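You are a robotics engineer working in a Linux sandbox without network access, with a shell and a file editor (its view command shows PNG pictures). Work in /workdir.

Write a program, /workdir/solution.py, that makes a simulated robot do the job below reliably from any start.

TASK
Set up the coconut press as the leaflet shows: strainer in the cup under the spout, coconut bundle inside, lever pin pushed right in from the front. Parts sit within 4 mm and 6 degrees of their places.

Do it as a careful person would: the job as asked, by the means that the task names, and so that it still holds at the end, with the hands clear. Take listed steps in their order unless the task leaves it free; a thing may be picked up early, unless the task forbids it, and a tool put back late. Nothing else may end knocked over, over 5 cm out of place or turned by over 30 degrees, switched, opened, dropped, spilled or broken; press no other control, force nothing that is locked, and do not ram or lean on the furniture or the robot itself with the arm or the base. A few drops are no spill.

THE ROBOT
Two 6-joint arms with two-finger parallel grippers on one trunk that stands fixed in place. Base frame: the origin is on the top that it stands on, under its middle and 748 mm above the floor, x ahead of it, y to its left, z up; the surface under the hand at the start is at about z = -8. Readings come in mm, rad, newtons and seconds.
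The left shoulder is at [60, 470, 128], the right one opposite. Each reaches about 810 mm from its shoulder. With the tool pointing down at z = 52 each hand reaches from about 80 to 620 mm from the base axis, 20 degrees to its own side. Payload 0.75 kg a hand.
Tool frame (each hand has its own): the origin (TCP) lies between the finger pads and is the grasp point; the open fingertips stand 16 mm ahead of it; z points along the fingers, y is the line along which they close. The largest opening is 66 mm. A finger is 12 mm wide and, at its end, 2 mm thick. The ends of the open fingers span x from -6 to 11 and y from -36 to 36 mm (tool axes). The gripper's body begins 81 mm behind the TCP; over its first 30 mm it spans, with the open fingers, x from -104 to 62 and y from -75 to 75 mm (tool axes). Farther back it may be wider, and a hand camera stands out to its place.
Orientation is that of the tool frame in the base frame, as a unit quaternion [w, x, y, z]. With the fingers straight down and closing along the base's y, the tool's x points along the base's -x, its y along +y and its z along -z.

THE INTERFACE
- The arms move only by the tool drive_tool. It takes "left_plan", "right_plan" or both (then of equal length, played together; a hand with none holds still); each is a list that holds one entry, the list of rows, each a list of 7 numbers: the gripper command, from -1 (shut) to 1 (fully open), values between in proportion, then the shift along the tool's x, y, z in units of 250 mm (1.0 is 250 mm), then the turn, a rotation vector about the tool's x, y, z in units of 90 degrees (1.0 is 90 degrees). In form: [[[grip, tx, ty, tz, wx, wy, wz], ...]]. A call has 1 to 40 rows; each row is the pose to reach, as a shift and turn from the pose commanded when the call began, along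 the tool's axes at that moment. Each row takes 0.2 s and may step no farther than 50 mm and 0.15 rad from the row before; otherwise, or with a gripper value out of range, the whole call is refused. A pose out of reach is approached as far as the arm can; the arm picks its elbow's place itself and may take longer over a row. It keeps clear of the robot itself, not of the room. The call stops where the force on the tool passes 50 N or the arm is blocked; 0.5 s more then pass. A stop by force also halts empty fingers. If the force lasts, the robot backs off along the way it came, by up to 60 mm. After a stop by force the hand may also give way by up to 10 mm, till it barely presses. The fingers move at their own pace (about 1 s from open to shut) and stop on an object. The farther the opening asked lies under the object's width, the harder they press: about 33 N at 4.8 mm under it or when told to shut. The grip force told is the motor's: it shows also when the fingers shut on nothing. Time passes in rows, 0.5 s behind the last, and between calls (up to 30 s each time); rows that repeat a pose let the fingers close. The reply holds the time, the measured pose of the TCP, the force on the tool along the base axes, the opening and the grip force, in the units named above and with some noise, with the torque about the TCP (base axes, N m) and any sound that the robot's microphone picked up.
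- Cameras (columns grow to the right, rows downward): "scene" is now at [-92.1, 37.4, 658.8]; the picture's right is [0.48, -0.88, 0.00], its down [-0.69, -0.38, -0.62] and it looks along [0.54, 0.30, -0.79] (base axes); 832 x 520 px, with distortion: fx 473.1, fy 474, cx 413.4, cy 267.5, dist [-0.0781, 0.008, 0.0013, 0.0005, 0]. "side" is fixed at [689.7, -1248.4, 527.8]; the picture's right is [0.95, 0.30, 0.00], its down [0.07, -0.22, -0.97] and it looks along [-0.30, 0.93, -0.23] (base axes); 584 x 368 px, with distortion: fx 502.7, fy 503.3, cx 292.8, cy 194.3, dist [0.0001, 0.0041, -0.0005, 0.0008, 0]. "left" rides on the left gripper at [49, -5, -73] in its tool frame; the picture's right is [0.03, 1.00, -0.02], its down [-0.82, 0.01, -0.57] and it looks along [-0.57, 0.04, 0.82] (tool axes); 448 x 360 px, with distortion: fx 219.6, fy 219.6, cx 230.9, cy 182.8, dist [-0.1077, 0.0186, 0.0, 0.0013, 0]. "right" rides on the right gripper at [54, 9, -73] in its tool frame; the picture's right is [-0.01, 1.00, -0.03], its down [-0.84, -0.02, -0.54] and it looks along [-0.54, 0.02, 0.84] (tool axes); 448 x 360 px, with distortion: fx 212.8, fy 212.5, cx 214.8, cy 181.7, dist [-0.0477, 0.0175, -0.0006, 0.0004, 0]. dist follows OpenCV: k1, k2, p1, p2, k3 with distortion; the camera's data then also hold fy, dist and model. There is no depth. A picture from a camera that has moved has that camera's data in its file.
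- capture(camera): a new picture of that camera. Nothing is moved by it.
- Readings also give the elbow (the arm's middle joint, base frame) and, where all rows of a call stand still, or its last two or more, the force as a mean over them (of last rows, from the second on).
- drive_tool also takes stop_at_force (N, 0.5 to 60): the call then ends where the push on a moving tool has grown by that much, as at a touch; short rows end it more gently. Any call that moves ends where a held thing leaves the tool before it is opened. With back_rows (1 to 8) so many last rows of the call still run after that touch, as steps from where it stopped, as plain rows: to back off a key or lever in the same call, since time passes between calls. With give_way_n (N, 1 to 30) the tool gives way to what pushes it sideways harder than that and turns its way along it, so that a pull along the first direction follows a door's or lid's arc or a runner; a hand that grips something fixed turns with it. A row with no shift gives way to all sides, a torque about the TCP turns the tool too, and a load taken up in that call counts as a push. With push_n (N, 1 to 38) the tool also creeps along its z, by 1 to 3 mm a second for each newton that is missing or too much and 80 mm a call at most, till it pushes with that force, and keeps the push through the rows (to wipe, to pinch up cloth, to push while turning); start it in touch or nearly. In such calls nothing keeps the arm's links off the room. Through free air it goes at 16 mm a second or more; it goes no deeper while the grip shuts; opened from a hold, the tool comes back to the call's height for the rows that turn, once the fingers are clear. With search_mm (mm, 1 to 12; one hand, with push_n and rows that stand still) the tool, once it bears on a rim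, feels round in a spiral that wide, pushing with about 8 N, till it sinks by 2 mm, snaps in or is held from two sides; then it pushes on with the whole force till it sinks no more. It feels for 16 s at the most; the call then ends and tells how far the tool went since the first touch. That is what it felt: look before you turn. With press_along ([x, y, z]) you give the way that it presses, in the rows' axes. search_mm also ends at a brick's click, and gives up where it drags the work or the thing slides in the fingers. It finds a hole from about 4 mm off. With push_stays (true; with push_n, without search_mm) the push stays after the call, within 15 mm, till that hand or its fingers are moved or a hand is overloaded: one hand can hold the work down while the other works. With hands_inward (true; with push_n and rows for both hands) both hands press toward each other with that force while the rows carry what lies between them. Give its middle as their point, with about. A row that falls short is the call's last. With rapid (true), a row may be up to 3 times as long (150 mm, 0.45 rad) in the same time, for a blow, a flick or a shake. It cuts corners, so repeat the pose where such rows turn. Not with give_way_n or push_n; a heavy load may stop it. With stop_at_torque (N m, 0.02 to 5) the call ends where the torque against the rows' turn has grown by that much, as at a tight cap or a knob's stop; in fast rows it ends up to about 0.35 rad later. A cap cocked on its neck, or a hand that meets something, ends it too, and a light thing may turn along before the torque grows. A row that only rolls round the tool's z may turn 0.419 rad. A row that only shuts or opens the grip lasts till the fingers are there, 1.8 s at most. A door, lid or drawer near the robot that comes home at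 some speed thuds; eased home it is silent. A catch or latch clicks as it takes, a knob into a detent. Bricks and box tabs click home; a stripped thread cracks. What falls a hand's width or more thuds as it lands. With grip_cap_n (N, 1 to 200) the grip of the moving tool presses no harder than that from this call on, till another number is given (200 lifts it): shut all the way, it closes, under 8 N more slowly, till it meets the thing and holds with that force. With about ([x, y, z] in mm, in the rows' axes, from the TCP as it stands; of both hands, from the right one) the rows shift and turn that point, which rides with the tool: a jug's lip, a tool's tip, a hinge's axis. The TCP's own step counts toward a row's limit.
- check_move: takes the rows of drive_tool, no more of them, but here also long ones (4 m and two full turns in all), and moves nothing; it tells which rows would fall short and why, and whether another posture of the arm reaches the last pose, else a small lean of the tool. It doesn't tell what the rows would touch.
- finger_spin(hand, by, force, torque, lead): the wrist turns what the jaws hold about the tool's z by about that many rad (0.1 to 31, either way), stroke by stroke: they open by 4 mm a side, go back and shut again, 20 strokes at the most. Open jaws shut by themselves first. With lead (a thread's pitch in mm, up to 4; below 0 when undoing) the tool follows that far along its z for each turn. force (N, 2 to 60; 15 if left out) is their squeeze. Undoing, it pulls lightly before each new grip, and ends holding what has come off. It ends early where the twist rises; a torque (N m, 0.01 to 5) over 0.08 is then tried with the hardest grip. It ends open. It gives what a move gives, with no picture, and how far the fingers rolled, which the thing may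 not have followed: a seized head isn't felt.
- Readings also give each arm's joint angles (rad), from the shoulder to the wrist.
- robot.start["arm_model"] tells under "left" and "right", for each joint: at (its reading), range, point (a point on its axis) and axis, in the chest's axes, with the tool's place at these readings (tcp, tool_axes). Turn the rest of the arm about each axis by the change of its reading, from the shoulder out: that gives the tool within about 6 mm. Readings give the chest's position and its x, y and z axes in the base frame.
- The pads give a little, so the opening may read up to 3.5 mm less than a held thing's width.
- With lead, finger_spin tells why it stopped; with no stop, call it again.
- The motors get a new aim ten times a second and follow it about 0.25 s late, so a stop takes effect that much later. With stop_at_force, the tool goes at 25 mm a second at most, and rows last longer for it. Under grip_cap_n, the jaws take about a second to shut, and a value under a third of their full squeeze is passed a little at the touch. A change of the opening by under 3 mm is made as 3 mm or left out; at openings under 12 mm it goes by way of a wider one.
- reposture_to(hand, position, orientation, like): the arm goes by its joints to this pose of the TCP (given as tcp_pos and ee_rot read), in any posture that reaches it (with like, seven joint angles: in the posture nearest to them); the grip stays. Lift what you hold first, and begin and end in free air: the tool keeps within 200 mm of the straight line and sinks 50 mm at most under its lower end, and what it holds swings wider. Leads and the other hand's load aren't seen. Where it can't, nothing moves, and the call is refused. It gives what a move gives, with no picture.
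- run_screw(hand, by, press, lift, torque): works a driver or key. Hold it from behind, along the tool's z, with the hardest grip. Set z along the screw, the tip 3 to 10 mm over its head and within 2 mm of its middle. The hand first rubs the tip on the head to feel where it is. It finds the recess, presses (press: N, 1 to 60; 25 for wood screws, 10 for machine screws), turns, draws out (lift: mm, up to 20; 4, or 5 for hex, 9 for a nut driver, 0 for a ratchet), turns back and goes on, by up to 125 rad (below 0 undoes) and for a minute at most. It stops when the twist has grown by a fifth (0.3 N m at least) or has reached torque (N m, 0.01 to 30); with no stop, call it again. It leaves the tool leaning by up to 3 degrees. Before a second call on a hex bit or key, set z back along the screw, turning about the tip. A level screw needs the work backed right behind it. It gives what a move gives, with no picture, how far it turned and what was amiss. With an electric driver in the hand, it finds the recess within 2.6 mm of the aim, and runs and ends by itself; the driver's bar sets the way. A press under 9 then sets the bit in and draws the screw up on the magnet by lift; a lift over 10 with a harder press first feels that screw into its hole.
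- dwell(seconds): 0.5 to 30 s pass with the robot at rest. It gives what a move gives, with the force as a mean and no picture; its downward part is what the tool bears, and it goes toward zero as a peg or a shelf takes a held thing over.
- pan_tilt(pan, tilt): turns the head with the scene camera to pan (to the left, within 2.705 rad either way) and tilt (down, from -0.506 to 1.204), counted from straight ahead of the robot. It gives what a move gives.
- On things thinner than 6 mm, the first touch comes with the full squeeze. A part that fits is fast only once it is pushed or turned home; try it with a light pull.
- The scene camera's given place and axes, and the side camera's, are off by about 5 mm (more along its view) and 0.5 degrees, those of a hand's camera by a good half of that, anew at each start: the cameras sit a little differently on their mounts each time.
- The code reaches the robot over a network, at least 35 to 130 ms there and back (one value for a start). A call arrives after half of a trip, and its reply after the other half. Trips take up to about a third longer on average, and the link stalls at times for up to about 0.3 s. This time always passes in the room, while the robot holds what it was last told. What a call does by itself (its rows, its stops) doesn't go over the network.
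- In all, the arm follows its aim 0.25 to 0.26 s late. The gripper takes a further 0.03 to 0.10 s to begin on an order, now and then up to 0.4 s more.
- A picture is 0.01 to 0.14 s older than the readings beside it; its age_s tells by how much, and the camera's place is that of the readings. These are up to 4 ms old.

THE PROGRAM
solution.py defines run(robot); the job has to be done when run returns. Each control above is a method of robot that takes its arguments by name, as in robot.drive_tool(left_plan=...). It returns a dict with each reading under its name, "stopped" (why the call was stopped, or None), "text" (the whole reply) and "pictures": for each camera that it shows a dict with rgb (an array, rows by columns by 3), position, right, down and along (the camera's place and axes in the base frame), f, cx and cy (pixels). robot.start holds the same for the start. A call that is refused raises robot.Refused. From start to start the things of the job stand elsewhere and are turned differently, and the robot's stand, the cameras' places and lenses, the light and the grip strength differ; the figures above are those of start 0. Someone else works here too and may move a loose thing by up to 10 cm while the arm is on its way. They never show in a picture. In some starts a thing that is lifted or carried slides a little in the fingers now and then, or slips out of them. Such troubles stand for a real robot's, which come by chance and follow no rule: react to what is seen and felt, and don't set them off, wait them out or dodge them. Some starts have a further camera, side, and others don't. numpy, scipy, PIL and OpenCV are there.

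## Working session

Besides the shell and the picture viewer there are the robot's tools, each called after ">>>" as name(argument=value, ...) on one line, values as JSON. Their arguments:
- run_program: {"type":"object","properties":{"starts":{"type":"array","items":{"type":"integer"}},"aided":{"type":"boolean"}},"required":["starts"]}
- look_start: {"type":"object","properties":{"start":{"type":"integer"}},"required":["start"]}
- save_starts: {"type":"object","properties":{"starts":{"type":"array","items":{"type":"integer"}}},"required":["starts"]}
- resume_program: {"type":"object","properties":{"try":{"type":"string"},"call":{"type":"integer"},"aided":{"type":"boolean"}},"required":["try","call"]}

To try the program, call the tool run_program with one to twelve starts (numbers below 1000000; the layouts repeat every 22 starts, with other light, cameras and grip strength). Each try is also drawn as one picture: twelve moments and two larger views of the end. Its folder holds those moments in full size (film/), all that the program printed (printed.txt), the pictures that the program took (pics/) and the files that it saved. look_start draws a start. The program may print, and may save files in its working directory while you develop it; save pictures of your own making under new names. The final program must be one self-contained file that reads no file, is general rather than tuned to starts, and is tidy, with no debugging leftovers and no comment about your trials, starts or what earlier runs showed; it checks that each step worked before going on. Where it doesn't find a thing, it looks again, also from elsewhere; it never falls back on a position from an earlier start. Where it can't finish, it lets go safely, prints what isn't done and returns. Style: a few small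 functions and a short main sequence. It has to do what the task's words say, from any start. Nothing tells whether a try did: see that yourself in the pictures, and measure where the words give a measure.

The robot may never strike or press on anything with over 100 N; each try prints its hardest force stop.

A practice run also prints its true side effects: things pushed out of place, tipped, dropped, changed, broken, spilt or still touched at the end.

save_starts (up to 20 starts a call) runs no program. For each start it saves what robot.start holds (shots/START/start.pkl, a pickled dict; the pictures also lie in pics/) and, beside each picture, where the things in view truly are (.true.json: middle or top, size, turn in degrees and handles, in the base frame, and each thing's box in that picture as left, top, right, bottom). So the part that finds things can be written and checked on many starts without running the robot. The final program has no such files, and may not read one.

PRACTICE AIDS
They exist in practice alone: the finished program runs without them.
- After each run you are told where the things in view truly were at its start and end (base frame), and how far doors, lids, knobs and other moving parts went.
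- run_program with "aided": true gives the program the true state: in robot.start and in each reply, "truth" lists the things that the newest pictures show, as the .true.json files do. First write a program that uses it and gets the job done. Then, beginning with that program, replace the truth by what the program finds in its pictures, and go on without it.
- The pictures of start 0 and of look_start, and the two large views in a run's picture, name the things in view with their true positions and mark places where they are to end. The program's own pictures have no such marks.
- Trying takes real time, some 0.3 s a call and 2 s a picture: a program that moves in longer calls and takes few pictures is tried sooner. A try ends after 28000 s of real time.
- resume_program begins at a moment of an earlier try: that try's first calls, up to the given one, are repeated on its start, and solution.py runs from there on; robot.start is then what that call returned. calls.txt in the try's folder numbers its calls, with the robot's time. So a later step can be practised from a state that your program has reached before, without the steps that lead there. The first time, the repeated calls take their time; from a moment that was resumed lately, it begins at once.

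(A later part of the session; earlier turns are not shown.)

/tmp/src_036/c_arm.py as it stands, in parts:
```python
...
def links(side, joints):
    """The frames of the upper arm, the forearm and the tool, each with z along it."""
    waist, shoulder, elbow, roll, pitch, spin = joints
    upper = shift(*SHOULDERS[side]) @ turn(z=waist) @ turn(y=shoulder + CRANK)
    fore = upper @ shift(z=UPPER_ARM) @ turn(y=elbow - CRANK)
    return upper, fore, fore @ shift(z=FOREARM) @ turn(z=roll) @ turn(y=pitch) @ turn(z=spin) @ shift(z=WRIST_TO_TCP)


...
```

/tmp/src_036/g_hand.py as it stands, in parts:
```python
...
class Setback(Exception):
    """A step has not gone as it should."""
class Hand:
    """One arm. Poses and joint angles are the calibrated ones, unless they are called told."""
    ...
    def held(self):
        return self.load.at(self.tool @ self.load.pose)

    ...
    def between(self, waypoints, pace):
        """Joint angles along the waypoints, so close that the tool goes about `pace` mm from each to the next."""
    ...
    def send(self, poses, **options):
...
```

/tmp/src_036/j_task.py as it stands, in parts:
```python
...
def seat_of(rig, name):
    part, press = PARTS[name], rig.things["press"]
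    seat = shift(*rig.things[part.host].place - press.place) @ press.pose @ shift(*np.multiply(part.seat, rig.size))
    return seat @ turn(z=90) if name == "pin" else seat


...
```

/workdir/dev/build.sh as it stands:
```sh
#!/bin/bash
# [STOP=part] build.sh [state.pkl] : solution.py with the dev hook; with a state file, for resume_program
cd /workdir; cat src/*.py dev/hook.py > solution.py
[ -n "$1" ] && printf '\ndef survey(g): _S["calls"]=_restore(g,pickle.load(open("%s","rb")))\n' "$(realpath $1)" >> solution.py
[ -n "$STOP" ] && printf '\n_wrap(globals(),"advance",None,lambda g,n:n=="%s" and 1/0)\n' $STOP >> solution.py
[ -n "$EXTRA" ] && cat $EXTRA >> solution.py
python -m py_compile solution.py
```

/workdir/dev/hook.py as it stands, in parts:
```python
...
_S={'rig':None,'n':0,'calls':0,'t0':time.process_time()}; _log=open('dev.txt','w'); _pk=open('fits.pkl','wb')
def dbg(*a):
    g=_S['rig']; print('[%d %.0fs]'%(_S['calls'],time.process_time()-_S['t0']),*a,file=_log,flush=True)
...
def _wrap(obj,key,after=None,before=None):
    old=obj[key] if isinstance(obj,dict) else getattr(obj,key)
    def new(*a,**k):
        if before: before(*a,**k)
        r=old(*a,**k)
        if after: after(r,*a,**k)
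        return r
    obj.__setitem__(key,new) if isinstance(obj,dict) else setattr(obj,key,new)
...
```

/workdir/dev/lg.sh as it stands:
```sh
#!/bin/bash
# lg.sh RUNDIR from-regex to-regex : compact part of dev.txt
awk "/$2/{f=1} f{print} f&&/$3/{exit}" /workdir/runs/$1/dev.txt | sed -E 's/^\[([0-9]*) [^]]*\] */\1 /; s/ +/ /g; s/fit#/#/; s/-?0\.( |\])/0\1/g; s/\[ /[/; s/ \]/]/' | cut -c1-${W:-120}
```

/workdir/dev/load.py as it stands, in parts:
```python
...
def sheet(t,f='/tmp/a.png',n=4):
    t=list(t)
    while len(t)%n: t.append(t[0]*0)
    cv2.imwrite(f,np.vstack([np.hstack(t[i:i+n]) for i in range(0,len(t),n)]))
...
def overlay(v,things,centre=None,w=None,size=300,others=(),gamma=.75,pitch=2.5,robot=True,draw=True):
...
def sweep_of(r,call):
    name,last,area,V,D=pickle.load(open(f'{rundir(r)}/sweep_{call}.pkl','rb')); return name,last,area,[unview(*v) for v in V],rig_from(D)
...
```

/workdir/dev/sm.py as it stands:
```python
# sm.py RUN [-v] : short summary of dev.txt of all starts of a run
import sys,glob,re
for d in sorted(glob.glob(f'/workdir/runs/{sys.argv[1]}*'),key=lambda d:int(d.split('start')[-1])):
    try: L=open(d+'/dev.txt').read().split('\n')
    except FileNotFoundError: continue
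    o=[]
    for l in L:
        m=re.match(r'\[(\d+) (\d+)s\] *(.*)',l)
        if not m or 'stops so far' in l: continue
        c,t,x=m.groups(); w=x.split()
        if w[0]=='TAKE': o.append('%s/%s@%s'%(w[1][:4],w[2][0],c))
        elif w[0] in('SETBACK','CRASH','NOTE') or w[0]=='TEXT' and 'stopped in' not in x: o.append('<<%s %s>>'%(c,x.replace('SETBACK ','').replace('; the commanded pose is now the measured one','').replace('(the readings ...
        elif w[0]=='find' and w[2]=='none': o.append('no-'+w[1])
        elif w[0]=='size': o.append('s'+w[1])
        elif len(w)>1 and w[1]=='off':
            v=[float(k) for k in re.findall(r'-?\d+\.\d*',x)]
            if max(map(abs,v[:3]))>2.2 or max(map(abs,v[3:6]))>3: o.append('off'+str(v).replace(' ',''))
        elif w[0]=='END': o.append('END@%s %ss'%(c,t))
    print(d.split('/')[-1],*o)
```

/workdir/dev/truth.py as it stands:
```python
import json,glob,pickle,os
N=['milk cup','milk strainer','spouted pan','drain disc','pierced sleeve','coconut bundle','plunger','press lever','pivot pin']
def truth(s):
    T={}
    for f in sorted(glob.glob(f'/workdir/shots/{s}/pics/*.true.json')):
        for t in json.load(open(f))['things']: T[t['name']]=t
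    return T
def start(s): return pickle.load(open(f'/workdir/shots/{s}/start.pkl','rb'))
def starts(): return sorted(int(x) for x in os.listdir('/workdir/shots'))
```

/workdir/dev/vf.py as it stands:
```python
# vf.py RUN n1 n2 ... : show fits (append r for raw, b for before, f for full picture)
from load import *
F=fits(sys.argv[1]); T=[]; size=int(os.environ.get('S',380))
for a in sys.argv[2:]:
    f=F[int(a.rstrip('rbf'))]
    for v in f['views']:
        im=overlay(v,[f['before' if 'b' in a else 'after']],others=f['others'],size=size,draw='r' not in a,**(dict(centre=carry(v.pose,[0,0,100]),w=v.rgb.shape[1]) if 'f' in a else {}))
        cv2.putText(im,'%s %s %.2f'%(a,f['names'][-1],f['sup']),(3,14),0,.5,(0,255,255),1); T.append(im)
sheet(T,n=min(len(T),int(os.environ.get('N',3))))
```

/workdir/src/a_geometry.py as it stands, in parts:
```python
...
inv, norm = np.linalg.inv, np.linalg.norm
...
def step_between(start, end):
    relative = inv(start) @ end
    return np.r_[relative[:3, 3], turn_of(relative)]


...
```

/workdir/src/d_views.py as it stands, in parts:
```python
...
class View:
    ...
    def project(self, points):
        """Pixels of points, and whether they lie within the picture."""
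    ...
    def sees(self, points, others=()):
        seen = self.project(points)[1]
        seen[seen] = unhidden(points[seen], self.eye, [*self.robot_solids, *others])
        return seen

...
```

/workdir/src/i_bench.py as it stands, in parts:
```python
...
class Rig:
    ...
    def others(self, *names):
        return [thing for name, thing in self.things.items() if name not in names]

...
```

```bash
cd /workdir; cat > dev/drop2.py <<'E'

# dev only: lets go of some parts near the end of the carry to the press, as a slip would
import os
_drive=Hand.drive
_wrap(Insertion,'run',None,lambda i:_S.update(onpress=i.goal.on_press))
def _dropping(h,aims,pace):
    if 'drops' not in _S:
        n=int(os.getcwd().split('start')[-1]); _S['rng']=np.random.default_rng(n); _S['drops']=list(DROPS[n%len(DROPS)])
    if h.holds in _S['drops'] and pace==22 and _S.get('onpress'):
        _S['drops'].remove(h.holds)
        poses=[links(h.side,j-h.offsets)[2] for j in h.between([h.aimed_joints,*aims],pace)]
        k=len(poses)-int(_S['rng'].integers(0,4)); poses=(poses+poses[-1:]*3)[:k+3]
        while len(poses)>30: h.send(poses[:20]); poses=poses[20:]; k-=20
        rows=[[-1.0 if i<k else min(1,(h.width+12)/33-1),*(step_between(h.aim,p)/np.repeat([250,90],3)).tolist()] for i,p in enumerate(poses)]
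        h.rig.robot.drive_tool(**{h.side+'_plan':[rows]}); h.aim=poses[-1]; h.send([h.aim]*8)
        dbg('NOTE DROP',h.holds,(h.held.place-seat_of(h.rig,h.holds)[:3,3]).round()); raise Setback('dropped')
    _drive(h,aims,pace)
Hand.drive=_dropping
def _stuck(g,n):
    _S['tries']=_S.get('tries',[])+[n]
    if _S['tries'].count(n)>8: 1/0
_wrap(globals(),'advance',None,_stuck)
DROPS=[('cup','plunger'),('strainer','lever'),('disc','pin'),('pan','bundle'),('sleeve','pin'),('bundle','lever'),('strainer','plunger')]
E
EXTRA=dev/drop2.py dev/build.sh
```

```text
(no output)
```

>>> run_program(starts=[212,213,214,215,216,217,218], aided=true)

```text
start 212: the program ran to its end; ended at 874 s after 551 calls; force stops 0; side effects: none; picture: runs/040_start212/film.png
truly, at the start (base frame, mm): milk cup middle [254.0, 299.0, 16.0], turned 130.0 degrees; milk strainer middle [132.0, 341.0, 5.0], turned -95.0 degrees; spouted pan middle [318.0, 384.0, 4.0], turned -107.0 degrees; drain disc middle [431.0, 250.0, -1.0], turned 44.0 degrees; pierced sleeve middle [465.0, 136.0, 28.0], turned 22.0 degrees; coconut bundle middle [234.0, -102.0, 12.0], turned -32.0 degrees; plunger middle [437.0, 476.0, 19.0], turned -145.0 degrees; press lever middle [198.0, 134.0, 7.0], turned -80.0 degrees; pivot pin middle [490.0, -53.0, 3.0], turned -60.0 degrees; washing-up liquid middle [207.0, -302.0, 95.0], turned 68.0 degrees; powder drawer middle [293.0, -382.0, 17.0], turned -106.0 degrees; spacer middle [321.0, -293.0, 9.0], turned -84.0 degrees; spacer middle [274.0, -275.0, 9.0], turned -78.0 degrees; clamp plate middle [508.0, -472.0, 9.0], turned -76.0 degrees; plate rest middle [508.0, -472.0, -1.0], turned -76.0 degrees; wing nut middle [420.0,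 -251.0, 5.0], turned -82.0 degrees
truly, at the end (base frame, mm): milk cup middle [337.0, 221.0, 36.0], turned 152.0 degrees; milk strainer middle [337.0, 221.0, 58.0], turned -28.0 degrees; spouted pan middle [345.0, 150.0, 89.0], turned -83.0 degrees; pierced sleeve middle [348.0, 130.0, 117.0], turned -61.0 degrees; coconut bundle middle [345.0, 130.0, 112.0], turned 24.0 degrees; plunger middle [349.0, 131.0, 156.0], turned 162.0 degrees; press lever middle [345.0, 151.0, 194.0], turned -83.0 degrees; pivot pin middle [352.0, 38.0, 194.0], turned -93.0 degrees; washing-up liquid middle [207.0, -302.0, 95.0], turned 68.0 degrees; powder drawer middle [293.0, -382.0, 17.0], turned -106.0 degrees; drip plate middle [372.0, 676.0, 2.0], turned -86.0 degrees; woven tray middle [129.0, 709.0, 6.0], turned -83.0 degrees; coffee cup middle [310.0, 813.0, 28.0], turned -109.0 degrees; spacer middle [321.0, -293.0, 9.0], turned -84.0 degrees; spacer middle [274.0, -275.0, 9.0], turned -78.0 degrees; clamp plate middle [508.0, -472.0, 9.0], turned -76.0 degrees
Setback: the strainer is not where it should be
Setback: dropped
Setback: the disc is not in the fingers
Setback: dropped
Setback: the pin is not in the fingers

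start 213: the program ran to its end; ended at 875 s after 457 calls; force stops 0; side effects: the hand isn't clear of press bag; picture: runs/040_start213/film.png
truly, at the start (base frame, mm): milk cup middle [192.0, 339.0, 17.0], turned -90.0 degrees; milk strainer middle [51.0, 291.0, 5.0], turned -84.0 degrees; spouted pan middle [289.0, 450.0, 4.0], turned -92.0 degrees; drain disc middle [393.0, 278.0, -1.0], turned -91.0 degrees; pierced sleeve middle [427.0, 463.0, 31.0], turned 161.0 degrees; coconut bundle middle [317.0, -158.0, 13.0], turned -52.0 degrees; plunger middle [211.0, -68.0, 21.0], turned 102.0 degrees; press lever middle [158.0, 145.0, 7.0], turned -87.0 degrees; pivot pin middle [421.0, -38.0, 3.0], turned -70.0 degrees; powder drawer middle [251.0, -393.0, 17.0], turned -55.0 degrees; washing-up liquid middle [552.0, 514.0, 94.0], turned -90.0 degrees; copper hopper middle [394.0, -344.0, 22.0], turned -126.0 degrees; clamp plate middle [461.0, -515.0, 9.0], turned -87.0 degrees; plate rest middle [461.0, -515.0, -1.0], turned -87.0 degrees; wing nut middle [260.0, -279.0, 4.0], turned -90.0 degrees; spacer middle [219.0, -244.0, 6.0], turned -83.0 degrees
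truly, at the end (base frame, mm): milk cup middle [297.0, 227.0, 39.0], turned -102.0 degrees; milk strainer middle [297.0, 226.0, 64.0], turned -66.0 degrees; spouted pan middle [301.0, 149.0, 97.0], turned -85.0 degrees; drain disc middle [303.0, 128.0, 96.0], turned -47.0 degrees; pierced sleeve middle [304.0, 129.0, 128.0], turned 121.0 degrees; coconut bundle middle [240.0, 338.0, 13.0], turned -69.0 degrees; plunger middle [211.0, -68.0, 21.0], turned 102.0 degrees; press lever middle [155.0, 147.0, 7.0], turned -94.0 degrees; pivot pin middle [421.0, -38.0, 3.0], turned -70.0 degrees; powder drawer middle [251.0, -393.0, 17.0], turned -55.0 degrees; copper hopper middle [394.0, -344.0, 22.0], turned -126.0 degrees; clamp plate middle [461.0, -515.0, 9.0], turned -87.0 degrees; picture leaflet middle [573.0, 182.0, 132.0], turned -87.0 degrees; washing-up liquid middle [552.0, 514.0, 94.0], turned -90.0 degrees; plate rest middle [461.0, -515.0, -1.0], turned -87.0 degrees; wing nut middle [260.0, -279.0, 4.0], turned -90.0 degrees
Setback: dropped
Setback: the pan is not in the fingers
Setback: the bundle is not where it should be
Setback: dropped
Setback: the bundle is not in the fingers
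Setback: the bundle is not where it should be

start 214: the program ran to its end; ended at 1056 s after 658 calls; force stops 0; side effects: none; picture: runs/040_start214/film.png
truly, at the start (base frame, mm): milk cup middle [266.0, 388.0, 14.0], turned -152.0 degrees; milk strainer middle [297.0, 485.0, 2.0], turned -125.0 degrees; spouted pan middle [419.0, 456.0, 2.0], turned -106.0 degrees; drain disc middle [459.0, 279.0, -3.0], turned -167.0 degrees; pierced sleeve middle [429.0, -139.0, 26.0], turned 67.0 degrees; coconut bundle middle [194.0, -48.0, 10.0], turned -94.0 degrees; plunger middle [601.0, 484.0, 17.0], turned 52.0 degrees; press lever middle [195.0, 178.0, 4.0], turned -100.0 degrees; pivot pin middle [428.0, -34.0, 0.0], turned -91.0 degrees; clamp plate middle [380.0, -518.0, 8.0], turned -100.0 degrees; plate rest middle [380.0, -518.0, -2.0], turned -100.0 degrees; picture leaflet middle [560.0, -532.0, 127.0], turned -95.0 degrees; copper hopper middle [415.0, -308.0, 19.0], turned -118.0 degrees; washing-up liquid middle [487.0, 665.0, 92.0], turned -169.0 degrees; powder drawer middle [181.0, -299.0, 13.0], turned -125.0 degrees; wing nut middle [265.0, -215.0, 2.0], turned -119.0 degrees
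truly, at the end (base frame, mm): milk cup middle [345.0, 262.0, 34.0], turned 111.0 degrees; milk strainer middle [344.0, 262.0, 57.0], turned -175.0 degrees; spouted pan middle [338.0, 190.0, 88.0], turned -95.0 degrees; drain disc middle [337.0, 170.0, 87.0], turned -78.0 degrees; pierced sleeve middle [337.0, 169.0, 116.0], turned 50.0 degrees; coconut bundle middle [337.0, 172.0, 111.0], turned -145.0 degrees; plunger middle [337.0, 169.0, 156.0], turned -118.0 degrees; press lever middle [339.0, 191.0, 194.0], turned -95.0 degrees; pivot pin middle [321.0, 76.0, 194.0], turned 88.0 degrees; clamp plate middle [380.0, -518.0, 8.0], turned -100.0 degrees; washing-up liquid middle [487.0, 665.0, 92.0], turned -169.0 degrees; plate rest middle [380.0, -518.0, -2.0], turned -100.0 degrees; woven tray middle [224.0, 799.0, 4.0], turned -108.0 degrees; drip plate middle [390.0, 705.0, -1.0], turned -42.0 degrees; picture leaflet middle [560.0, -532.0, 127.0], turned -95.0 degrees; powder drawer middle [181.0, -299.0, 13.0], turned -125.0 degrees
Setback: dropped
Setback: the sleeve is not in the fingers
Setback: dropped
Setback: the pin is not in the fingers

start 215: the program ran to its end; ended at 1175 s after 695 calls; force stops 0; side effects: none; picture: runs/040_start215/film.png
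truly, at the start (base frame, mm): milk cup middle [292.0, 367.0, 20.0], turned -86.0 degrees; milk strainer middle [236.0, 478.0, 8.0], turned 119.0 degrees; spouted pan middle [69.0, 262.0, 7.0], turned -95.0 degrees; drain disc middle [431.0, 99.0, 3.0], turned 176.0 degrees; pierced sleeve middle [374.0, 524.0, 34.0], turned -87.0 degrees; coconut bundle middle [131.0, -34.0, 16.0], turned -82.0 degrees; plunger middle [386.0, -69.0, 24.0], turned -2.0 degrees; press lever middle [215.0, 182.0, 10.0], turned -89.0 degrees; pivot pin middle [340.0, -8.0, 6.0], turned -84.0 degrees; powder drawer middle [271.0, -322.0, 18.0], turned -68.0 degrees; washing-up liquid middle [142.0, -252.0, 97.0], turned 29.0 degrees; clamp plate middle [496.0, -511.0, 13.0], turned -89.0 degrees; plate rest middle [496.0, -511.0, 3.0], turned -89.0 degrees; picture leaflet middle [591.0, 229.0, 134.0], turned -85.0 degrees; copper hopper middle [447.0, -245.0, 27.0], turned -81.0 degrees; wing nut middle [336.0, -232.0, 7.0], turned -68.0 degrees
truly, at the end (base frame, mm): milk cup middle [312.0, 259.0, 42.0], turned -171.0 degrees; milk strainer middle [312.0, 258.0, 66.0], turned 110.0 degrees; spouted pan middle [320.0, 183.0, 98.0], turned -85.0 degrees; drain disc middle [322.0, 163.0, 97.0], turned -43.0 degrees; pierced sleeve middle [321.0, 163.0, 128.0], turned -156.0 degrees; coconut bundle middle [323.0, 165.0, 123.0], turned -43.0 degrees; plunger middle [321.0, 163.0, 170.0], turned -59.0 degrees; press lever middle [321.0, 186.0, 210.0], turned -85.0 degrees; pivot pin middle [324.0, 65.0, 211.0], turned -83.0 degrees; drip plate middle [360.0, 695.0, 4.0], turned -106.0 degrees; woven tray middle [113.0, 759.0, 10.0], turned -80.0 degrees; powder drawer middle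 [271.0, -322.0, 18.0], turned -68.0 degrees; coffee cup middle [288.0, 847.0, 29.0], turned -143.0 degrees; washing-up liquid middle [142.0, -252.0, 97.0], turned 29.0 degrees; clamp plate middle [496.0, -511.0, 13.0], turned -89.0 degrees; plate rest middle [496.0, -511.0, 3.0], turned -89.0 degrees
Setback: the left arm was stopped: stopped in row 7 (left hand): the held thing left the tool; the commanded pose is now the measured one
Setback: the pan is not in the fingers
Setback: dropped
Setback: the bundle is not in the fingers
Setback: dropped
Setback: the lever is not in the fingers

start 216: the program ran to its end; ended at 1238 s after 721 calls; force stops 0; side effects: none; picture: runs/040_start216/film.png
truly, at the start (base frame, mm): milk cup middle [138.0, 243.0, 17.0], turned -88.0 degrees; milk strainer middle [255.0, 472.0, 6.0], turned -80.0 degrees; spouted pan middle [419.0, 418.0, 5.0], turned 34.0 degrees; drain disc middle [454.0, 274.0, 0.0], turned -114.0 degrees; pierced sleeve middle [608.0, 429.0, 30.0], turned 19.0 degrees; coconut bundle middle [133.0, -9.0, 13.0], turned -5.0 degrees; plunger middle [309.0, -95.0, 21.0], turned -9.0 degrees; press lever middle [233.0, 143.0, 8.0], turned -94.0 degrees; pivot pin middle [352.0, -37.0, 3.0], turned -82.0 degrees; powder drawer middle [222.0, -326.0, 19.0], turned -36.0 degrees; clamp plate middle [429.0, -575.0, 10.0], turned -87.0 degrees; plate rest middle [429.0, -575.0, 0.0], turned -87.0 degrees; copper hopper middle [453.0, -312.0, 25.0], turned -108.0 degrees; wing nut middle [361.0, -284.0, 5.0], turned -141.0 degrees; picture leaflet middle [593.0, -555.0, 130.0], turned -93.0 degrees; wing nut middle [301.0, -242.0, 5.0], turned -100.0 degrees
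truly, at the end (base frame, mm): milk cup middle [349.0, 232.0, 38.0], turned 178.0 degrees; milk strainer middle [350.0, 232.0, 61.0], turned 125.0 degrees; spouted pan middle [346.0, 159.0, 93.0], turned -94.0 degrees; drain disc middle [344.0, 139.0, 92.0], turned -160.0 degrees; pierced sleeve middle [345.0, 139.0, 122.0], turned 32.0 degrees; coconut bundle middle [346.0, 138.0, 117.0], turned -42.0 degrees; plunger middle [345.0, 139.0, 162.0], turned 163.0 degrees; press lever middle [345.0, 160.0, 202.0], turned -93.0 degrees; pivot pin middle [332.0, 43.0, 202.0], turned -91.0 degrees; woven tray middle [227.0, 766.0, 6.0], turned -80.0 degrees; clamp plate middle [429.0, -575.0, 10.0], turned -87.0 degrees; powder drawer middle [222.0, -326.0, 19.0], turned -36.0 degrees; plate rest middle [429.0, -575.0, 0.0], turned -87.0 degrees; coffee cup middle [407.0, 825.0, 28.0], turned -40.0 degrees; drip plate middle [469.0, 671.0, 2.0], turned -53.0 degrees; wing nut middle [361.0, -284.0, 5.0], turned -141.0 degrees
Setback: the strainer is not where it should be
Setback: dropped
Setback: the strainer is not in the fingers
Setback: the strainer is not where it should be
Setback: dropped
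Setback: the plunger is not in the fingers

start 217: the program ran to its end; ended at 1590 s after 707 calls; force stops 0; side effects: none; picture: runs/040_start217/film.png
truly, at the start (base frame, mm): milk cup middle [281.0, 287.0, 19.0], turned -73.0 degrees; milk strainer middle [120.0, 299.0, 7.0], turned -42.0 degrees; spouted pan middle [318.0, 435.0, 7.0], turned -79.0 degrees; drain disc middle [422.0, 293.0, 2.0], turned -11.0 degrees; pierced sleeve middle [422.0, 487.0, 31.0], turned -71.0 degrees; coconut bundle middle [355.0, -83.0, 15.0], turned 112.0 degrees; plunger middle [415.0, 9.0, 22.0], turned -175.0 degrees; press lever middle [183.0, 95.0, 9.0], turned -82.0 degrees; pivot pin middle [482.0, -77.0, 5.0], turned -86.0 degrees; powder drawer middle [251.0, -388.0, 19.0], turned -98.0 degrees; clamp plate middle [478.0, -522.0, 12.0], turned -87.0 degrees; copper hopper middle [486.0, -361.0, 25.0], turned -117.0 degrees; plate rest middle [478.0, -522.0, 2.0], turned -87.0 degrees; wing nut middle [321.0, -267.0, 7.0], turned -131.0 degrees; spacer middle [171.0, -285.0, 10.0], turned -143.0 degrees; wing nut middle [386.0, -258.0, 7.0], turned -130.0 degrees
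truly, at the end (base frame, mm): milk cup middle [311.0, 211.0, 39.0], turned -44.0 degrees; milk strainer middle [312.0, 211.0, 61.0], turned 21.0 degrees; spouted pan middle [315.0, 139.0, 92.0], turned -86.0 degrees; drain disc middle [317.0, 120.0, 91.0], turned -98.0 degrees; pierced sleeve middle [316.0, 120.0, 120.0], turned -159.0 degrees; coconut bundle middle [316.0, 122.0, 115.0], turned -126.0 degrees; plunger middle [604.0, 519.0, 19.0], turned 166.0 degrees; press lever middle [183.0, 95.0, 9.0], turned -82.0 degrees; pivot pin middle [482.0, -77.0, 5.0], turned -86.0 degrees; powder drawer middle [251.0, -388.0, 19.0], turned -98.0 degrees; drip plate middle [381.0, 697.0, 4.0], turned -91.0 degrees; coffee cup middle [303.0, 818.0, 28.0], turned -133.0 degrees; woven tray middle [120.0, 764.0, 9.0], turned -77.0 degrees; clamp plate middle [478.0, -522.0, 12.0], turned -87.0 degrees; plate rest middle [478.0, -522.0, 2.0], turned -87.0 degrees; spacer middle [171.0, -285.0, 10.0], turned -143.0 degrees
Setback: dropped
Setback: the cup is not in the fingers
Setback: the bundle is not where it should be
Setback: dropped
Setback: the plunger is not in the fingers
Setback: the plunger is not to be seen
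Setback: the plunger is not to be seen
Setback: the plunger is not to be seen
Setback: the plunger is not to be seen
Setback: the plunger is not to be seen
Setback: the plunger is not to be seen

start 218: the program ran to its end; ended at 1107 s after 682 calls; force stops 0; side effects: none; picture: runs/040_start218/film.png
truly, at the start (base frame, mm): milk cup middle [265.0, 339.0, 18.0], turned -84.0 degrees; milk strainer middle [220.0, 439.0, 6.0], turned 166.0 degrees; spouted pan middle [371.0, 391.0, 5.0], turned 91.0 degrees; drain disc middle [65.0, 238.0, 0.0], turned -61.0 degrees; pierced sleeve middle [141.0, 112.0, 32.0], turned 46.0 degrees; coconut bundle middle [313.0, -92.0, 14.0], turned -110.0 degrees; plunger middle [538.0, 472.0, 22.0], turned -114.0 degrees; press lever middle [249.0, 138.0, 8.0], turned -89.0 degrees; pivot pin middle [390.0, -134.0, 3.0], turned -62.0 degrees; copper hopper middle [404.0, -377.0, 24.0], turned -82.0 degrees; powder drawer middle [225.0, -350.0, 15.0], turned -133.0 degrees; clamp plate middle [423.0, -549.0, 9.0], turned -97.0 degrees; plate rest middle [423.0, -549.0, -1.0], turned -97.0 degrees; wing nut middle [347.0, -272.0, 5.0], turned -68.0 degrees; washing-up liquid middle [504.0, -259.0, 94.0], turned -120.0 degrees; wing nut middle [265.0, -253.0, 5.0], turned -52.0 degrees
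truly, at the end (base frame, mm): milk cup middle [351.0, 227.0, 41.0], turned -177.0 degrees; milk strainer middle [351.0, 227.0, 65.0], turned 137.0 degrees; spouted pan middle [348.0, 147.0, 99.0], turned -92.0 degrees; drain disc middle [347.0, 125.0, 98.0], turned -125.0 degrees; pierced sleeve middle [346.0, 125.0, 130.0], turned 40.0 degrees; coconut bundle middle [347.0, 127.0, 124.0], turned -146.0 degrees; plunger middle [346.0, 125.0, 173.0], turned -56.0 degrees; press lever middle [347.0, 150.0, 216.0], turned -92.0 degrees; pivot pin middle [336.0, 26.0, 216.0], turned -91.0 degrees; woven tray middle [222.0, 760.0, 6.0], turned -81.0 degrees; copper hopper middle [404.0, -377.0, 24.0], turned -82.0 degrees; clamp plate middle [423.0, -549.0, 9.0], turned -97.0 degrees; powder drawer middle [225.0, -350.0, 15.0], turned -133.0 degrees; plate rest middle [423.0, -549.0, -1.0], turned -97.0 degrees; drip plate middle [448.0, 653.0, 1.0], turned -126.0 degrees; coffee cup middle [398.0, 819.0, 26.0], turned -36.0 degrees
Setback: dropped
Setback: the strainer is not in the fingers
Setback: dropped
Setback: the lever is not in the fingers
```

```bash
cd /workdir
python dev/sm.py 040 | cut -c1-900; grep -h TRUE runs/040_*/dev.txt | cut -c1-300
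```

```text
040_start212 s0.920 cup/l@35 stra/l@65 <<68 strainer is not where it should be>> stra/l@84 pan/l@125 disc/l@162 <<180 NOTE DROP disc [ 1.  0. 32.]>> <<180 dropped>> <<187 disc is not in fingers>> slee/l@203 bund/l@241 off[-2.9,-2.1,0.0,-0.0,-0.0,0.0] plun/l@311 leve/l@351 pin/r@403 <<424 TEXT heard: thud>> <<425 NOTE DROP pin [-69.  -9.  -3.]>> <<425 dropped>> <<434 pin is not in fingers>> no-pin pin/r@451 pin/l@494 END@549 132s <<551 NOTE BAD pin worst 3.0 bundle>>
040_start213 s1.009 cup/l@35 stra/l@74 pan/l@109 <<125 NOTE DROP pan [-1.  0. 32.]>> <<125 dropped>> <<132 pan is not in fingers>> disc/l@148 slee/l@187 bund/l@228 <<232 bundle is not where it should be>> bund/r@286 bund/l@318 <<340 TEXT heard: thud>> <<341 NOTE DROP bundle [ 1. -2. 86.]>> <<341 dropped>> <<349 bundle is not in fingers>> no-bundle no-bundle no-bundle bund/l@403 bund/l@447 <<455 bundle is not where it should be>> <<455 CRASH Traceback (most recent call last): | try: _run(_Count(robot)) | persist(lambda: advance(rig, missing(rig)[0]), lambda: not missing(rig), 45) | step() | persist(lambda: advance(rig, missing(rig)[0]), lambda: not missing(rig), 45) | if before: before(*a,**k) | if _S['tries'].count(n)>8: 1/0 | ZeroDivisionError: division by zero>> END@455 213s <<457 NOTE BAD bundle plunger lever pin worst 262.9 plunger>>
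040_start214 s0.933 cup/l@35 stra/l@73 pan/l@115 disc/l@148 slee/r@186 slee/l@228 <<250 NOTE DROP sleeve [-1. -2. 36.]>> <<250 dropped>> <<257 sleeve is not in fingers>> no-sleeve no-sleeve slee/l@309 bund/l@356 plun/l@449 leve/l@490 pin/r@537 <<563 TEXT heard: thud>> <<564 NOTE DROP pin [-70.   5.   1.]>> <<564 dropped>> <<572 pin is not in fingers>> pin/l@591 END@656 186s <<658 NOTE BAD pin worst 2.4 bundle>>
040_start215 s0.982 cup/l@35 stra/l@78 pan/l@111 <<125 left arm was stopped: stopped in row 7 (left hand): held thing left tool>> <<132 pan is not in fingers>> pan/l@148 disc/l@186 slee/l@232 bund/l@270 <<285 TEXT heard: thud>> <<286 NOTE DROP bundle [ 1.  1. 86.]>> <<286 dropped>> <<293 bundle is not in fingers>> bund/l@345 plun/l@403 leve/l@448 leve/l@482 <<499 TEXT heard: thud>> <<500 NOTE DROP lever [ 1.  6. 52.]>> <<500 dropped>> <<509 lever is not in fingers>> leve/l@525 <<562 NOTE peck lever>> <<582 NOTE peck lever>> off[0.0,3.5,0.2,-0.0,-0.0,-1.0] pin/r@629 END@693 207s <<695 NOTE BAD bundle lever worst 2.4 bundle>>
040_start216 s0.953 cup/l@35 stra/l@74 <<77 strainer is not where it should be>> stra/l@93 <<108 NOTE DROP strainer [ 2. -0. 38.]>> <<108 dropped>> <<115 strainer is not in fingers>> no-strainer no-strainer stra/l@166 <<204 strainer is not where it should be>> stra/l@221 pan/l@257 disc/l@296 slee/l@335 bund/l@382 plun/l@485 <<503 NOTE DROP plunger [-1.  1. 44.]>> <<503 dropped>> <<511 plunger is not in fingers>> no-plunger no-plunger no-plunger plun/l@564 leve/l@608 pin/l@658 END@719 237s <<721 NOTE OK worst 1.6 strainer>>
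040_start217 no-bottle s0.924 cup/l@35 <<53 NOTE DROP cup [ 2. -1. 29.]>> <<53 dropped>> <<63 cup is not in fingers>> cup/l@80 stra/l@126 pan/l@165 disc/l@204 slee/l@245 bund/r@287 <<293 bundle is not where it should be>> bund/l@307 plun/l@351 <<370 TEXT heard: thud>> <<371 NOTE DROP plunger [-3.  1. 42.]>> <<371 dropped>> <<380 plunger is not in fingers>> no-plunger no-plunger no-plunger no-plunger <<434 plunger is not to be seen>> no-plunger no-plunger no-plunger no-plunger <<488 plunger is not to be seen>> no-plunger no-plunger no-plunger no-plunger <<543 plunger is not to be seen>> no-plunger no-plunger no-plunger no-plunger <<597 plunger is not to be seen>> no-plunger no-plunger no-plunger no-plunger <<651 plunger is not to be seen>> no-plunger no-plunger no-plunger no-plunger <<705 plunger is not to be seen>> <<705 CRASH Traceback (most recent call last): | try: _run(_Count(robot))
040_start218 s1.019 cup/l@36 stra/l@74 <<92 NOTE DROP strainer [-1. -1. 37.]>> <<92 dropped>> <<101 strainer is not in fingers>> stra/l@153 stra/l@187 pan/l@227 disc/l@266 slee/l@305 bund/l@342 off[-3.4,0.7,0.0,0.0,-0.0,0.0] plun/l@424 leve/l@475 leve/l@517 <<537 TEXT heard: thud, thud>> <<538 NOTE DROP lever [-2.  6. 58.]>> <<538 dropped>> <<548 lever is not in fingers>> leve/l@565 pin/r@616 END@680 191s <<682 NOTE OK worst 1.8 plunger>>
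[551 132s] TRUE cup(-0.6,0.6,-0.2) stra(-0.6,0.6,-0.3) pan(-0.2,-0.4,0.3 y-0) disc(0.5,-1.0,0.3) slee(0.7,0.0,0.3) bund(0.3,-2.9,0.4) plun(-0.2,1.2,1.0) leve(-0.1,-0.3,-0.4 y-0) pin(0.2,-0.3,-0.4 y-10)
[457 213s] TRUE cup(0.2,-0.3,-0.5) stra(1.2,-0.3,0.3) pan(0.4,-0.8,0.1 y2) disc(0.4,0.0,0.1) slee(-0.6,1.1,0.4) bund(-212.9,-50.8,-109.1) plun(190.7,-103.1,-148.6) leve(-4.8,-146.7,-205.7 y-7) pin(71.9,116.3,-209.7 y17)
[658 186s] TRUE cup(-0.9,0.4,-0.1) stra(-0.8,-0.6,0.5) pan(-0.8,-0.5,0.7 y-0) disc(-0.3,0.2,0.6) slee(0.6,0.3,0.2) bund(-2.3,0.1,0.3) plun(0.6,0.3,1.3) leve(-0.7,0.5,-0.7 y-0) pin(1.0,-0.3,-0.7 y-177)
[695 207s] TRUE cup(0.2,0.3,-0.0) stra(1.2,0.2,0.4) pan(0.6,0.4,-0.0 y-1) disc(0.1,0.3,-0.0) slee(-0.0,-0.7,0.0) bund(-1.8,1.5,0.4 t180) plun(-0.0,-0.7,1.1) leve(-1.1,1.7,-1.0 y-1 t180) pin(-0.8,0.0,-0.0 y1)
[721 237s] TRUE cup(0.4,0.6,-0.2) stra(0.3,1.6,-0.1) pan(-0.3,0.5,0.4 y-2) disc(-0.3,-0.7,0.3) slee(-0.4,0.3,0.3) bund(0.6,1.3,0.5) plun(-0.4,0.3,0.5) leve(-0.2,-0.6,-0.4 y-1) pin(0.3,-1.3,-0.4 y1)
[707 424s] TRUE cup(-0.4,-0.1,-0.2) stra(-0.3,0.9,-0.4) pan(0.4,0.1,0.2 y1) disc(0.1,1.1,0.1) slee(0.0,0.1,0.0) bund(-2.0,0.2,0.1) plun(-383.2,308.8,-139.5 t110) leve(38.4,-134.1,-189.0 y5) pin(112.9,162.8,-193.0 y1)
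[682 191s] TRUE cup(-0.7,0.5,0.0) stra(-0.7,0.5,-0.4) pan(0.7,0.2,0.0 y-0) disc(1.4,-0.1,0.0) slee(1.4,-1.1,-0.0) bund(-0.6,-0.1,-0.4) plun(1.4,-1.1,0.5) leve(-1.0,-0.9,0.0 y-0) pin(-1.4,0.4,0.0 y1)
```

```bash
cd /workdir; W=130 dev/lg.sh 040_start213 "NOTE DROP bundle" "CRASH" | grep -v "settle\|creep\|CRASH"; echo; W=130 dev/lg.sh 040_start215 "NOTE DROP bundle" "TAKE plunger" | grep -v "settle\|creep\|TB\|whole"; ls runs/040_start217 | grep sweep | tr '\n' ' '; cd dev; cat > t16.py <<'E'
from load import *
T=[]
for c in sys.argv[3:]:
    name,last,area,V,g=sweep_of(sys.argv[1],c); p=np.array(eval(sys.argv[2]),float)
    for v in V:
        if v.project(p[None])[1][0]:
            T.append(overlay(v,[g.things['leaflet']],centre=p,w=150,size=250)); print(v.camera,v.sees(p[None],g.others()),int(norm(v.eye-p)),end='; ')
print(g.things['leaflet'].hull)
sheet(T[:12],n=6)
E
python t16.py 040_start217 604,519,19 $(ls ../runs/040_start217 | grep sweep | tr -dc '0-9\n' | sort -n | sed -n 4,5p)
```

```text
341 NOTE DROP bundle [1. -2. 86.]
341 SETBACK dropped
342 #74 bundle 0.00 [0 0 0 0 0 0]
342 bundle tool x [-0.5 0.8 0] tips over rim 43.6
349 SETBACK the bundle is not in the fingers
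366 #75 whole 0.44 [-0.4 0.4 0.8 0 0 -0.1]
366 find bundle none
366 find bundle none
403 find bundle none
403 find bundle [184. -31.3 21.4] yaw 59 tilt 93 sup 0.47 like 0.19
403 truth {'centre': [177.0, -11.0, 20.0], 'yaw': -154.0, 'tilt': 90}
403 TAKE bundle left effort 33.6 [240 340] tilt 39 [-85. 21. 113. 61. 23. 110]
408 #76 bundle 0.55 [-6.7 1.8 0 0 0 0]
408 TB [177.0, -11.0, 20.0] tilt 90 sleeve [304.0, 129.0, 128.0] mine [176.7 -12.9 13.5] [301.6 125.7 126.5]
415 #77 bundle 0.40 [1.8 -0.6 0 0 0 0]
415 TB [177.0, -11.0, 20.0] tilt 90 sleeve [304.0, 129.0, 128.0] mine [176.2 -13. 15.3] [301.6 125.7 126.5]
420 shut 52.0 2.1
422 #78 bundle 0.32 [-1.1 0 1.9 0 0 0]
422 TB [177.0, -10.0, 60.0] tilt 90 sleeve [304.0, 129.0, 128.0] mine [175.6 -9.5 56.6] [301.6 125.7 126.5]
425 #79 bundle 0.28 [-0.7 -0.6 -3.3 0 0 0]
425 TB [244.0, 337.0, 38.0] tilt 3 sleeve [304.0, 129.0, 128.0] mine [242.3 339. 35.7] [301.6 125.7 126.5]
429 #80 bundle 0.35 [-0.9 0.6 -0.1 0 0 0]
429 TB [241.0, 338.0, 27.0] tilt 4 sleeve [304.0, 129.0, 128.0] mine [241.1 339.7 24.4] [301.6 125.7 126.5]
440 #81 bundle 0.28 [-0.5 -0.5 1.9 0 0 0]
440 TB [240.0, 338.0, 13.0] tilt 0 sleeve [304.0, 129.0, 128.0] mine [240 340.9 12.5] [301.6 125.7 126.5]
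440 bundle tool x [0.4 0.4 -0.8] tips over rim -153.6
447 #82 bundle 0.33 [14.3 -16.7 0 0 0 0]
447 TB [240.0, 338.0, 13.0] tilt 0 sleeve [304.0, 129.0, 128.0] mine [223.3 325.7 10] [301.6 125.7 126.5]
447 TAKE bundle left effort 3.7 seat tilt 0 [-42. -9. 143. 0 47. 48.]
450 #83 bundle 0.36 [-11.3 17.2 0 0 0 0]
450 TB [240.0, 338.0, 13.0] tilt 0 sleeve [304.0, 129.0, 128.0] mine [240.5 337. 10] [301.6 125.7 126.5]
455 #84 bundle 0.29 [0 -0.9 0 0 0 0]
455 SETBACK the bundle is not where it should be

286 NOTE DROP bundle [1. 1. 86.]
287 #74 bundle 0.00 [0 0 0 0 0 0]
287 bundle tool x [-0.6 0.8 0] tips over rim 44.4
309 find bundle [233. 105.3 -1.9] yaw 0 tilt 0 sup 0.43 like 0.23
309 find bundle [494.7 253.3 72.5] yaw 24 tilt 94 sup 0.34 like 0.21
345 find bundle [233.1 105.5 -2.9] yaw -0 tilt 0 sup 0.34 like 0.28
345 find bundle [235.8 99.4 60.7] yaw 98 tilt 162 sup 0.33 like 0.26
345 truth {'centre': [236.0, 107.0, 16.0], 'yaw': 13.0, 'tilt': 180}
345 TAKE bundle left effort 13.5 seat tilt 24 [-76. 15. 112. 31. 50 -95.]
349 #76 bundle 0.48 [-0.5 1.2 0 0 0 0]
353 #77 bundle 0.38 [-0.1 0.1 0 0 0 0]
359 shut 47.8 3.0
361 #78 bundle 0.26 [0.3 1.3 4.9 0 0 0]
363 #79 bundle 0.23 [2.1 -0.2 3.3 0 0 0]
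368 #82 bundle 0.23 [-2.2 -0.7 1.4 0 0 0]
373 #85 bundle 0.25 [1. -1.1 2.3 0 0 0]
373 bundle tool x [-0.5 0.7 -0.4] tips over rim 4.3
380 #87 sleeve 0.60 [-0.2 1.1 0.4 0 0 0]
380 #88 bundle 0.45 [-1.4 1.5 0 0 0 0]
380 bundle off [-1.4 1.5 0 0 0 0]
383 #89 sleeve 0.60 [0.6 0 1.1 0 0 0]
390 #90 sleeve 0.58 [-1.1 -0.1 0.6 0 0 0]
395 shut 1.6 32.9
403 #92 sleeve 0.59 [0.8 -0.1 -1.7 0 0 0]
403 #93 bundle 0.43 [-0.9 3.7 0 0 0 0]
403 TAKE plunger left effort 7.5 seat tilt 35 [-69. 55. 43. 34. 71. -77.]
sweep_307.pkl sweep_35.pkl sweep_397.pkl sweep_434.pkl sweep_452.pkl sweep_488.pkl sweep_506.pkl sweep_543.pkl sweep_561.pkl sweep_597.pkl sweep_615.pkl sweep_651.pkl sweep_669.pkl sweep_705.pkl sweep_80.pkl left [False] 654; left [False] 640; scene [ True] 1060; left [ True] 376; left [ True] 482; left [ True] 630; left [False] 667; left [False] 637; left [False] 488; right [False] 874; right [False] 842; right [False] 831; right [False] 917; right [False] 960; scene [ True] 1056; scene [ True] 1071; [[499.67 -47.61  -4.06]
 [475.55 392.06  -4.06]
 [663.87 -38.6  280.94]
 [639.76 401.07 280.94]
 [713.8  -35.87  -4.06]
 [689.68 403.81  -4.06]]
```

View /tmp/a.png

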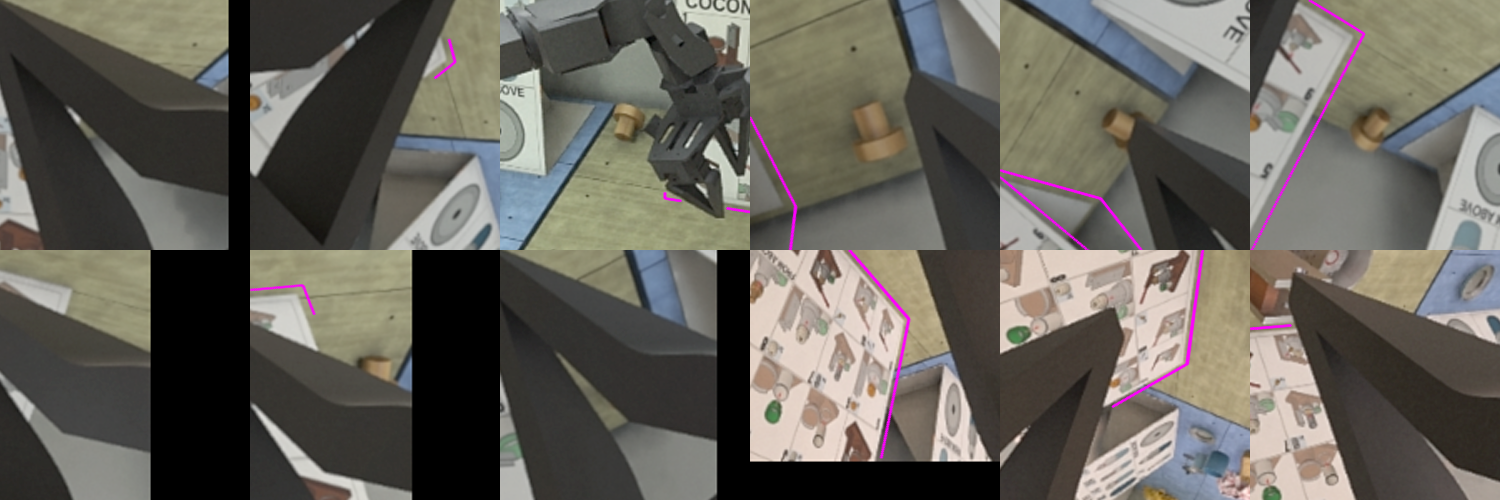

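```bash
cd /workdir; W=130 dev/lg.sh 040_start213 "TAKE bundle" "NOTE DROP bundle" | grep -v "settle\|creep\|CRASH"; cd dev; S=300 N=5 python vf.py 040_start213 82 83 84 84r 77; cp /tmp/a.png /tmp/b.png;  S=300 N=5 python vf.py 040_start215 76 77 77r 88 88r; python -c "
import cv2,numpy as np; cv2.imwrite('/tmp/a.png',np.vstack([cv2.imread('/tmp/b.png'),cv2.imread('/tmp/a.png')]))"
```

```text
228 TAKE bundle left effort 14.1 seat tilt 35 [-72. 57. 42. 20 50 -36.]
232 #62 bundle 0.33 [1. -1.1 0 0 0 0]
232 SETBACK the bundle is not where it should be
250 #63 whole 0.56 [1.3 -1.6 -0.3 0 0 0.1]
250 find bundle [317.3 -160.4 -9.5] yaw 0 tilt 0 sup 0.45 like 0.18
250 find bundle [319.4 -160.6 -8.2] yaw -0 tilt 4 sup 0.45 like 0.25
286 find bundle [318. -160.2 -10.4] yaw -0 tilt 0 sup 0.54 like 0.22
286 truth {'centre': [317.0, -158.0, 13.0], 'yaw': -52.0, 'tilt': 0}
286 TAKE bundle right effort 7.8 [120 -60] tilt 0 [50 19. 103. 0 58. 50]
290 #64 bundle 0.41 [0.9 -0.6 0 0 0 0]
290 TB [317.0, -158.0, 13.0] tilt 0 sleeve [302.0, 127.0, 128.0] mine [319. -160.8 9.8] [301.3 125.3 125.7]
293 #65 bundle 0.37 [0.1 -0.3 0 0 0 0]
293 TB [317.0, -158.0, 13.0] tilt 0 sleeve [302.0, 127.0, 128.0] mine [319.1 -161.1 9.8] [301.3 125.3 125.7]
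298 shut 50.5 4.6
300 #66 bundle 0.73 [-1.2 0.6 0.8 0 0 0]
300 TB [316.0, -159.0, 55.0] tilt 0 sleeve [302.0, 127.0, 128.0] mine [317.2 -161.2 52.2] [301.3 125.3 125.7]
303 #67 bundle 0.73 [0 0 -0.1 0 0 0]
303 TB [121.0, -60.0, 39.0] tilt 0 sleeve [302.0, 127.0, 128.0] mine [119.7 -62.5 34.9] [301.3 125.3 125.7]
305 #68 bundle 0.71 [0 0 0 0 0 0]
305 TB [121.0, -57.0, 27.0] tilt 0 sleeve [302.0, 127.0, 128.0] mine [120 -60.1 23.5] [301.3 125.3 125.7]
310 #69 bundle 0.73 [0 0 0 0 0 0]
310 TB [121.0, -58.0, 13.0] tilt 0 sleeve [302.0, 127.0, 128.0] mine [119.9 -60.8 9.5] [301.3 125.3 125.7]
310 bundle tool x [-0.3 -1. 0] tips over rim -153.1
318 #70 bundle 0.46 [0.8 -0.2 0 0 0 0]
318 TB [121.0, -58.0, 13.0] tilt 0 sleeve [302.0, 127.0, 128.0] mine [119.8 -60.8 10] [301.3 125.3 125.7]
318 TAKE bundle left effort 3.7 seat tilt 0 [-83. 45. 59. 0 76. 7.]
324 #71 bundle 0.42 [-1.1 -0.1 0 0 0 0]
324 TB [121.0, -58.0, 13.0] tilt 0 sleeve [302.0, 127.0, 128.0] mine [119.7 -59.7 10] [301.3 125.3 125.7]
329 #72 bundle 0.37 [-0.6 0.2 0 0 0 0]
329 TB [121.0, -58.0, 13.0] tilt 0 sleeve [302.0, 127.0, 128.0] mine [119.9 -59.1 10] [301.3 125.3 125.7]
337 shut 51.0 4.2
339 #73 bundle 0.71 [2. 0 1.2 0 0 0]
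339 TB [121.0, -57.0, 52.0] tilt 1 sleeve [302.0, 127.0, 128.0] mine [119.8 -58. 47.9] [301.3 125.3 125.7]
340 TEXT heard: thud
341 NOTE DROP bundle [1. -2. 86.]
```

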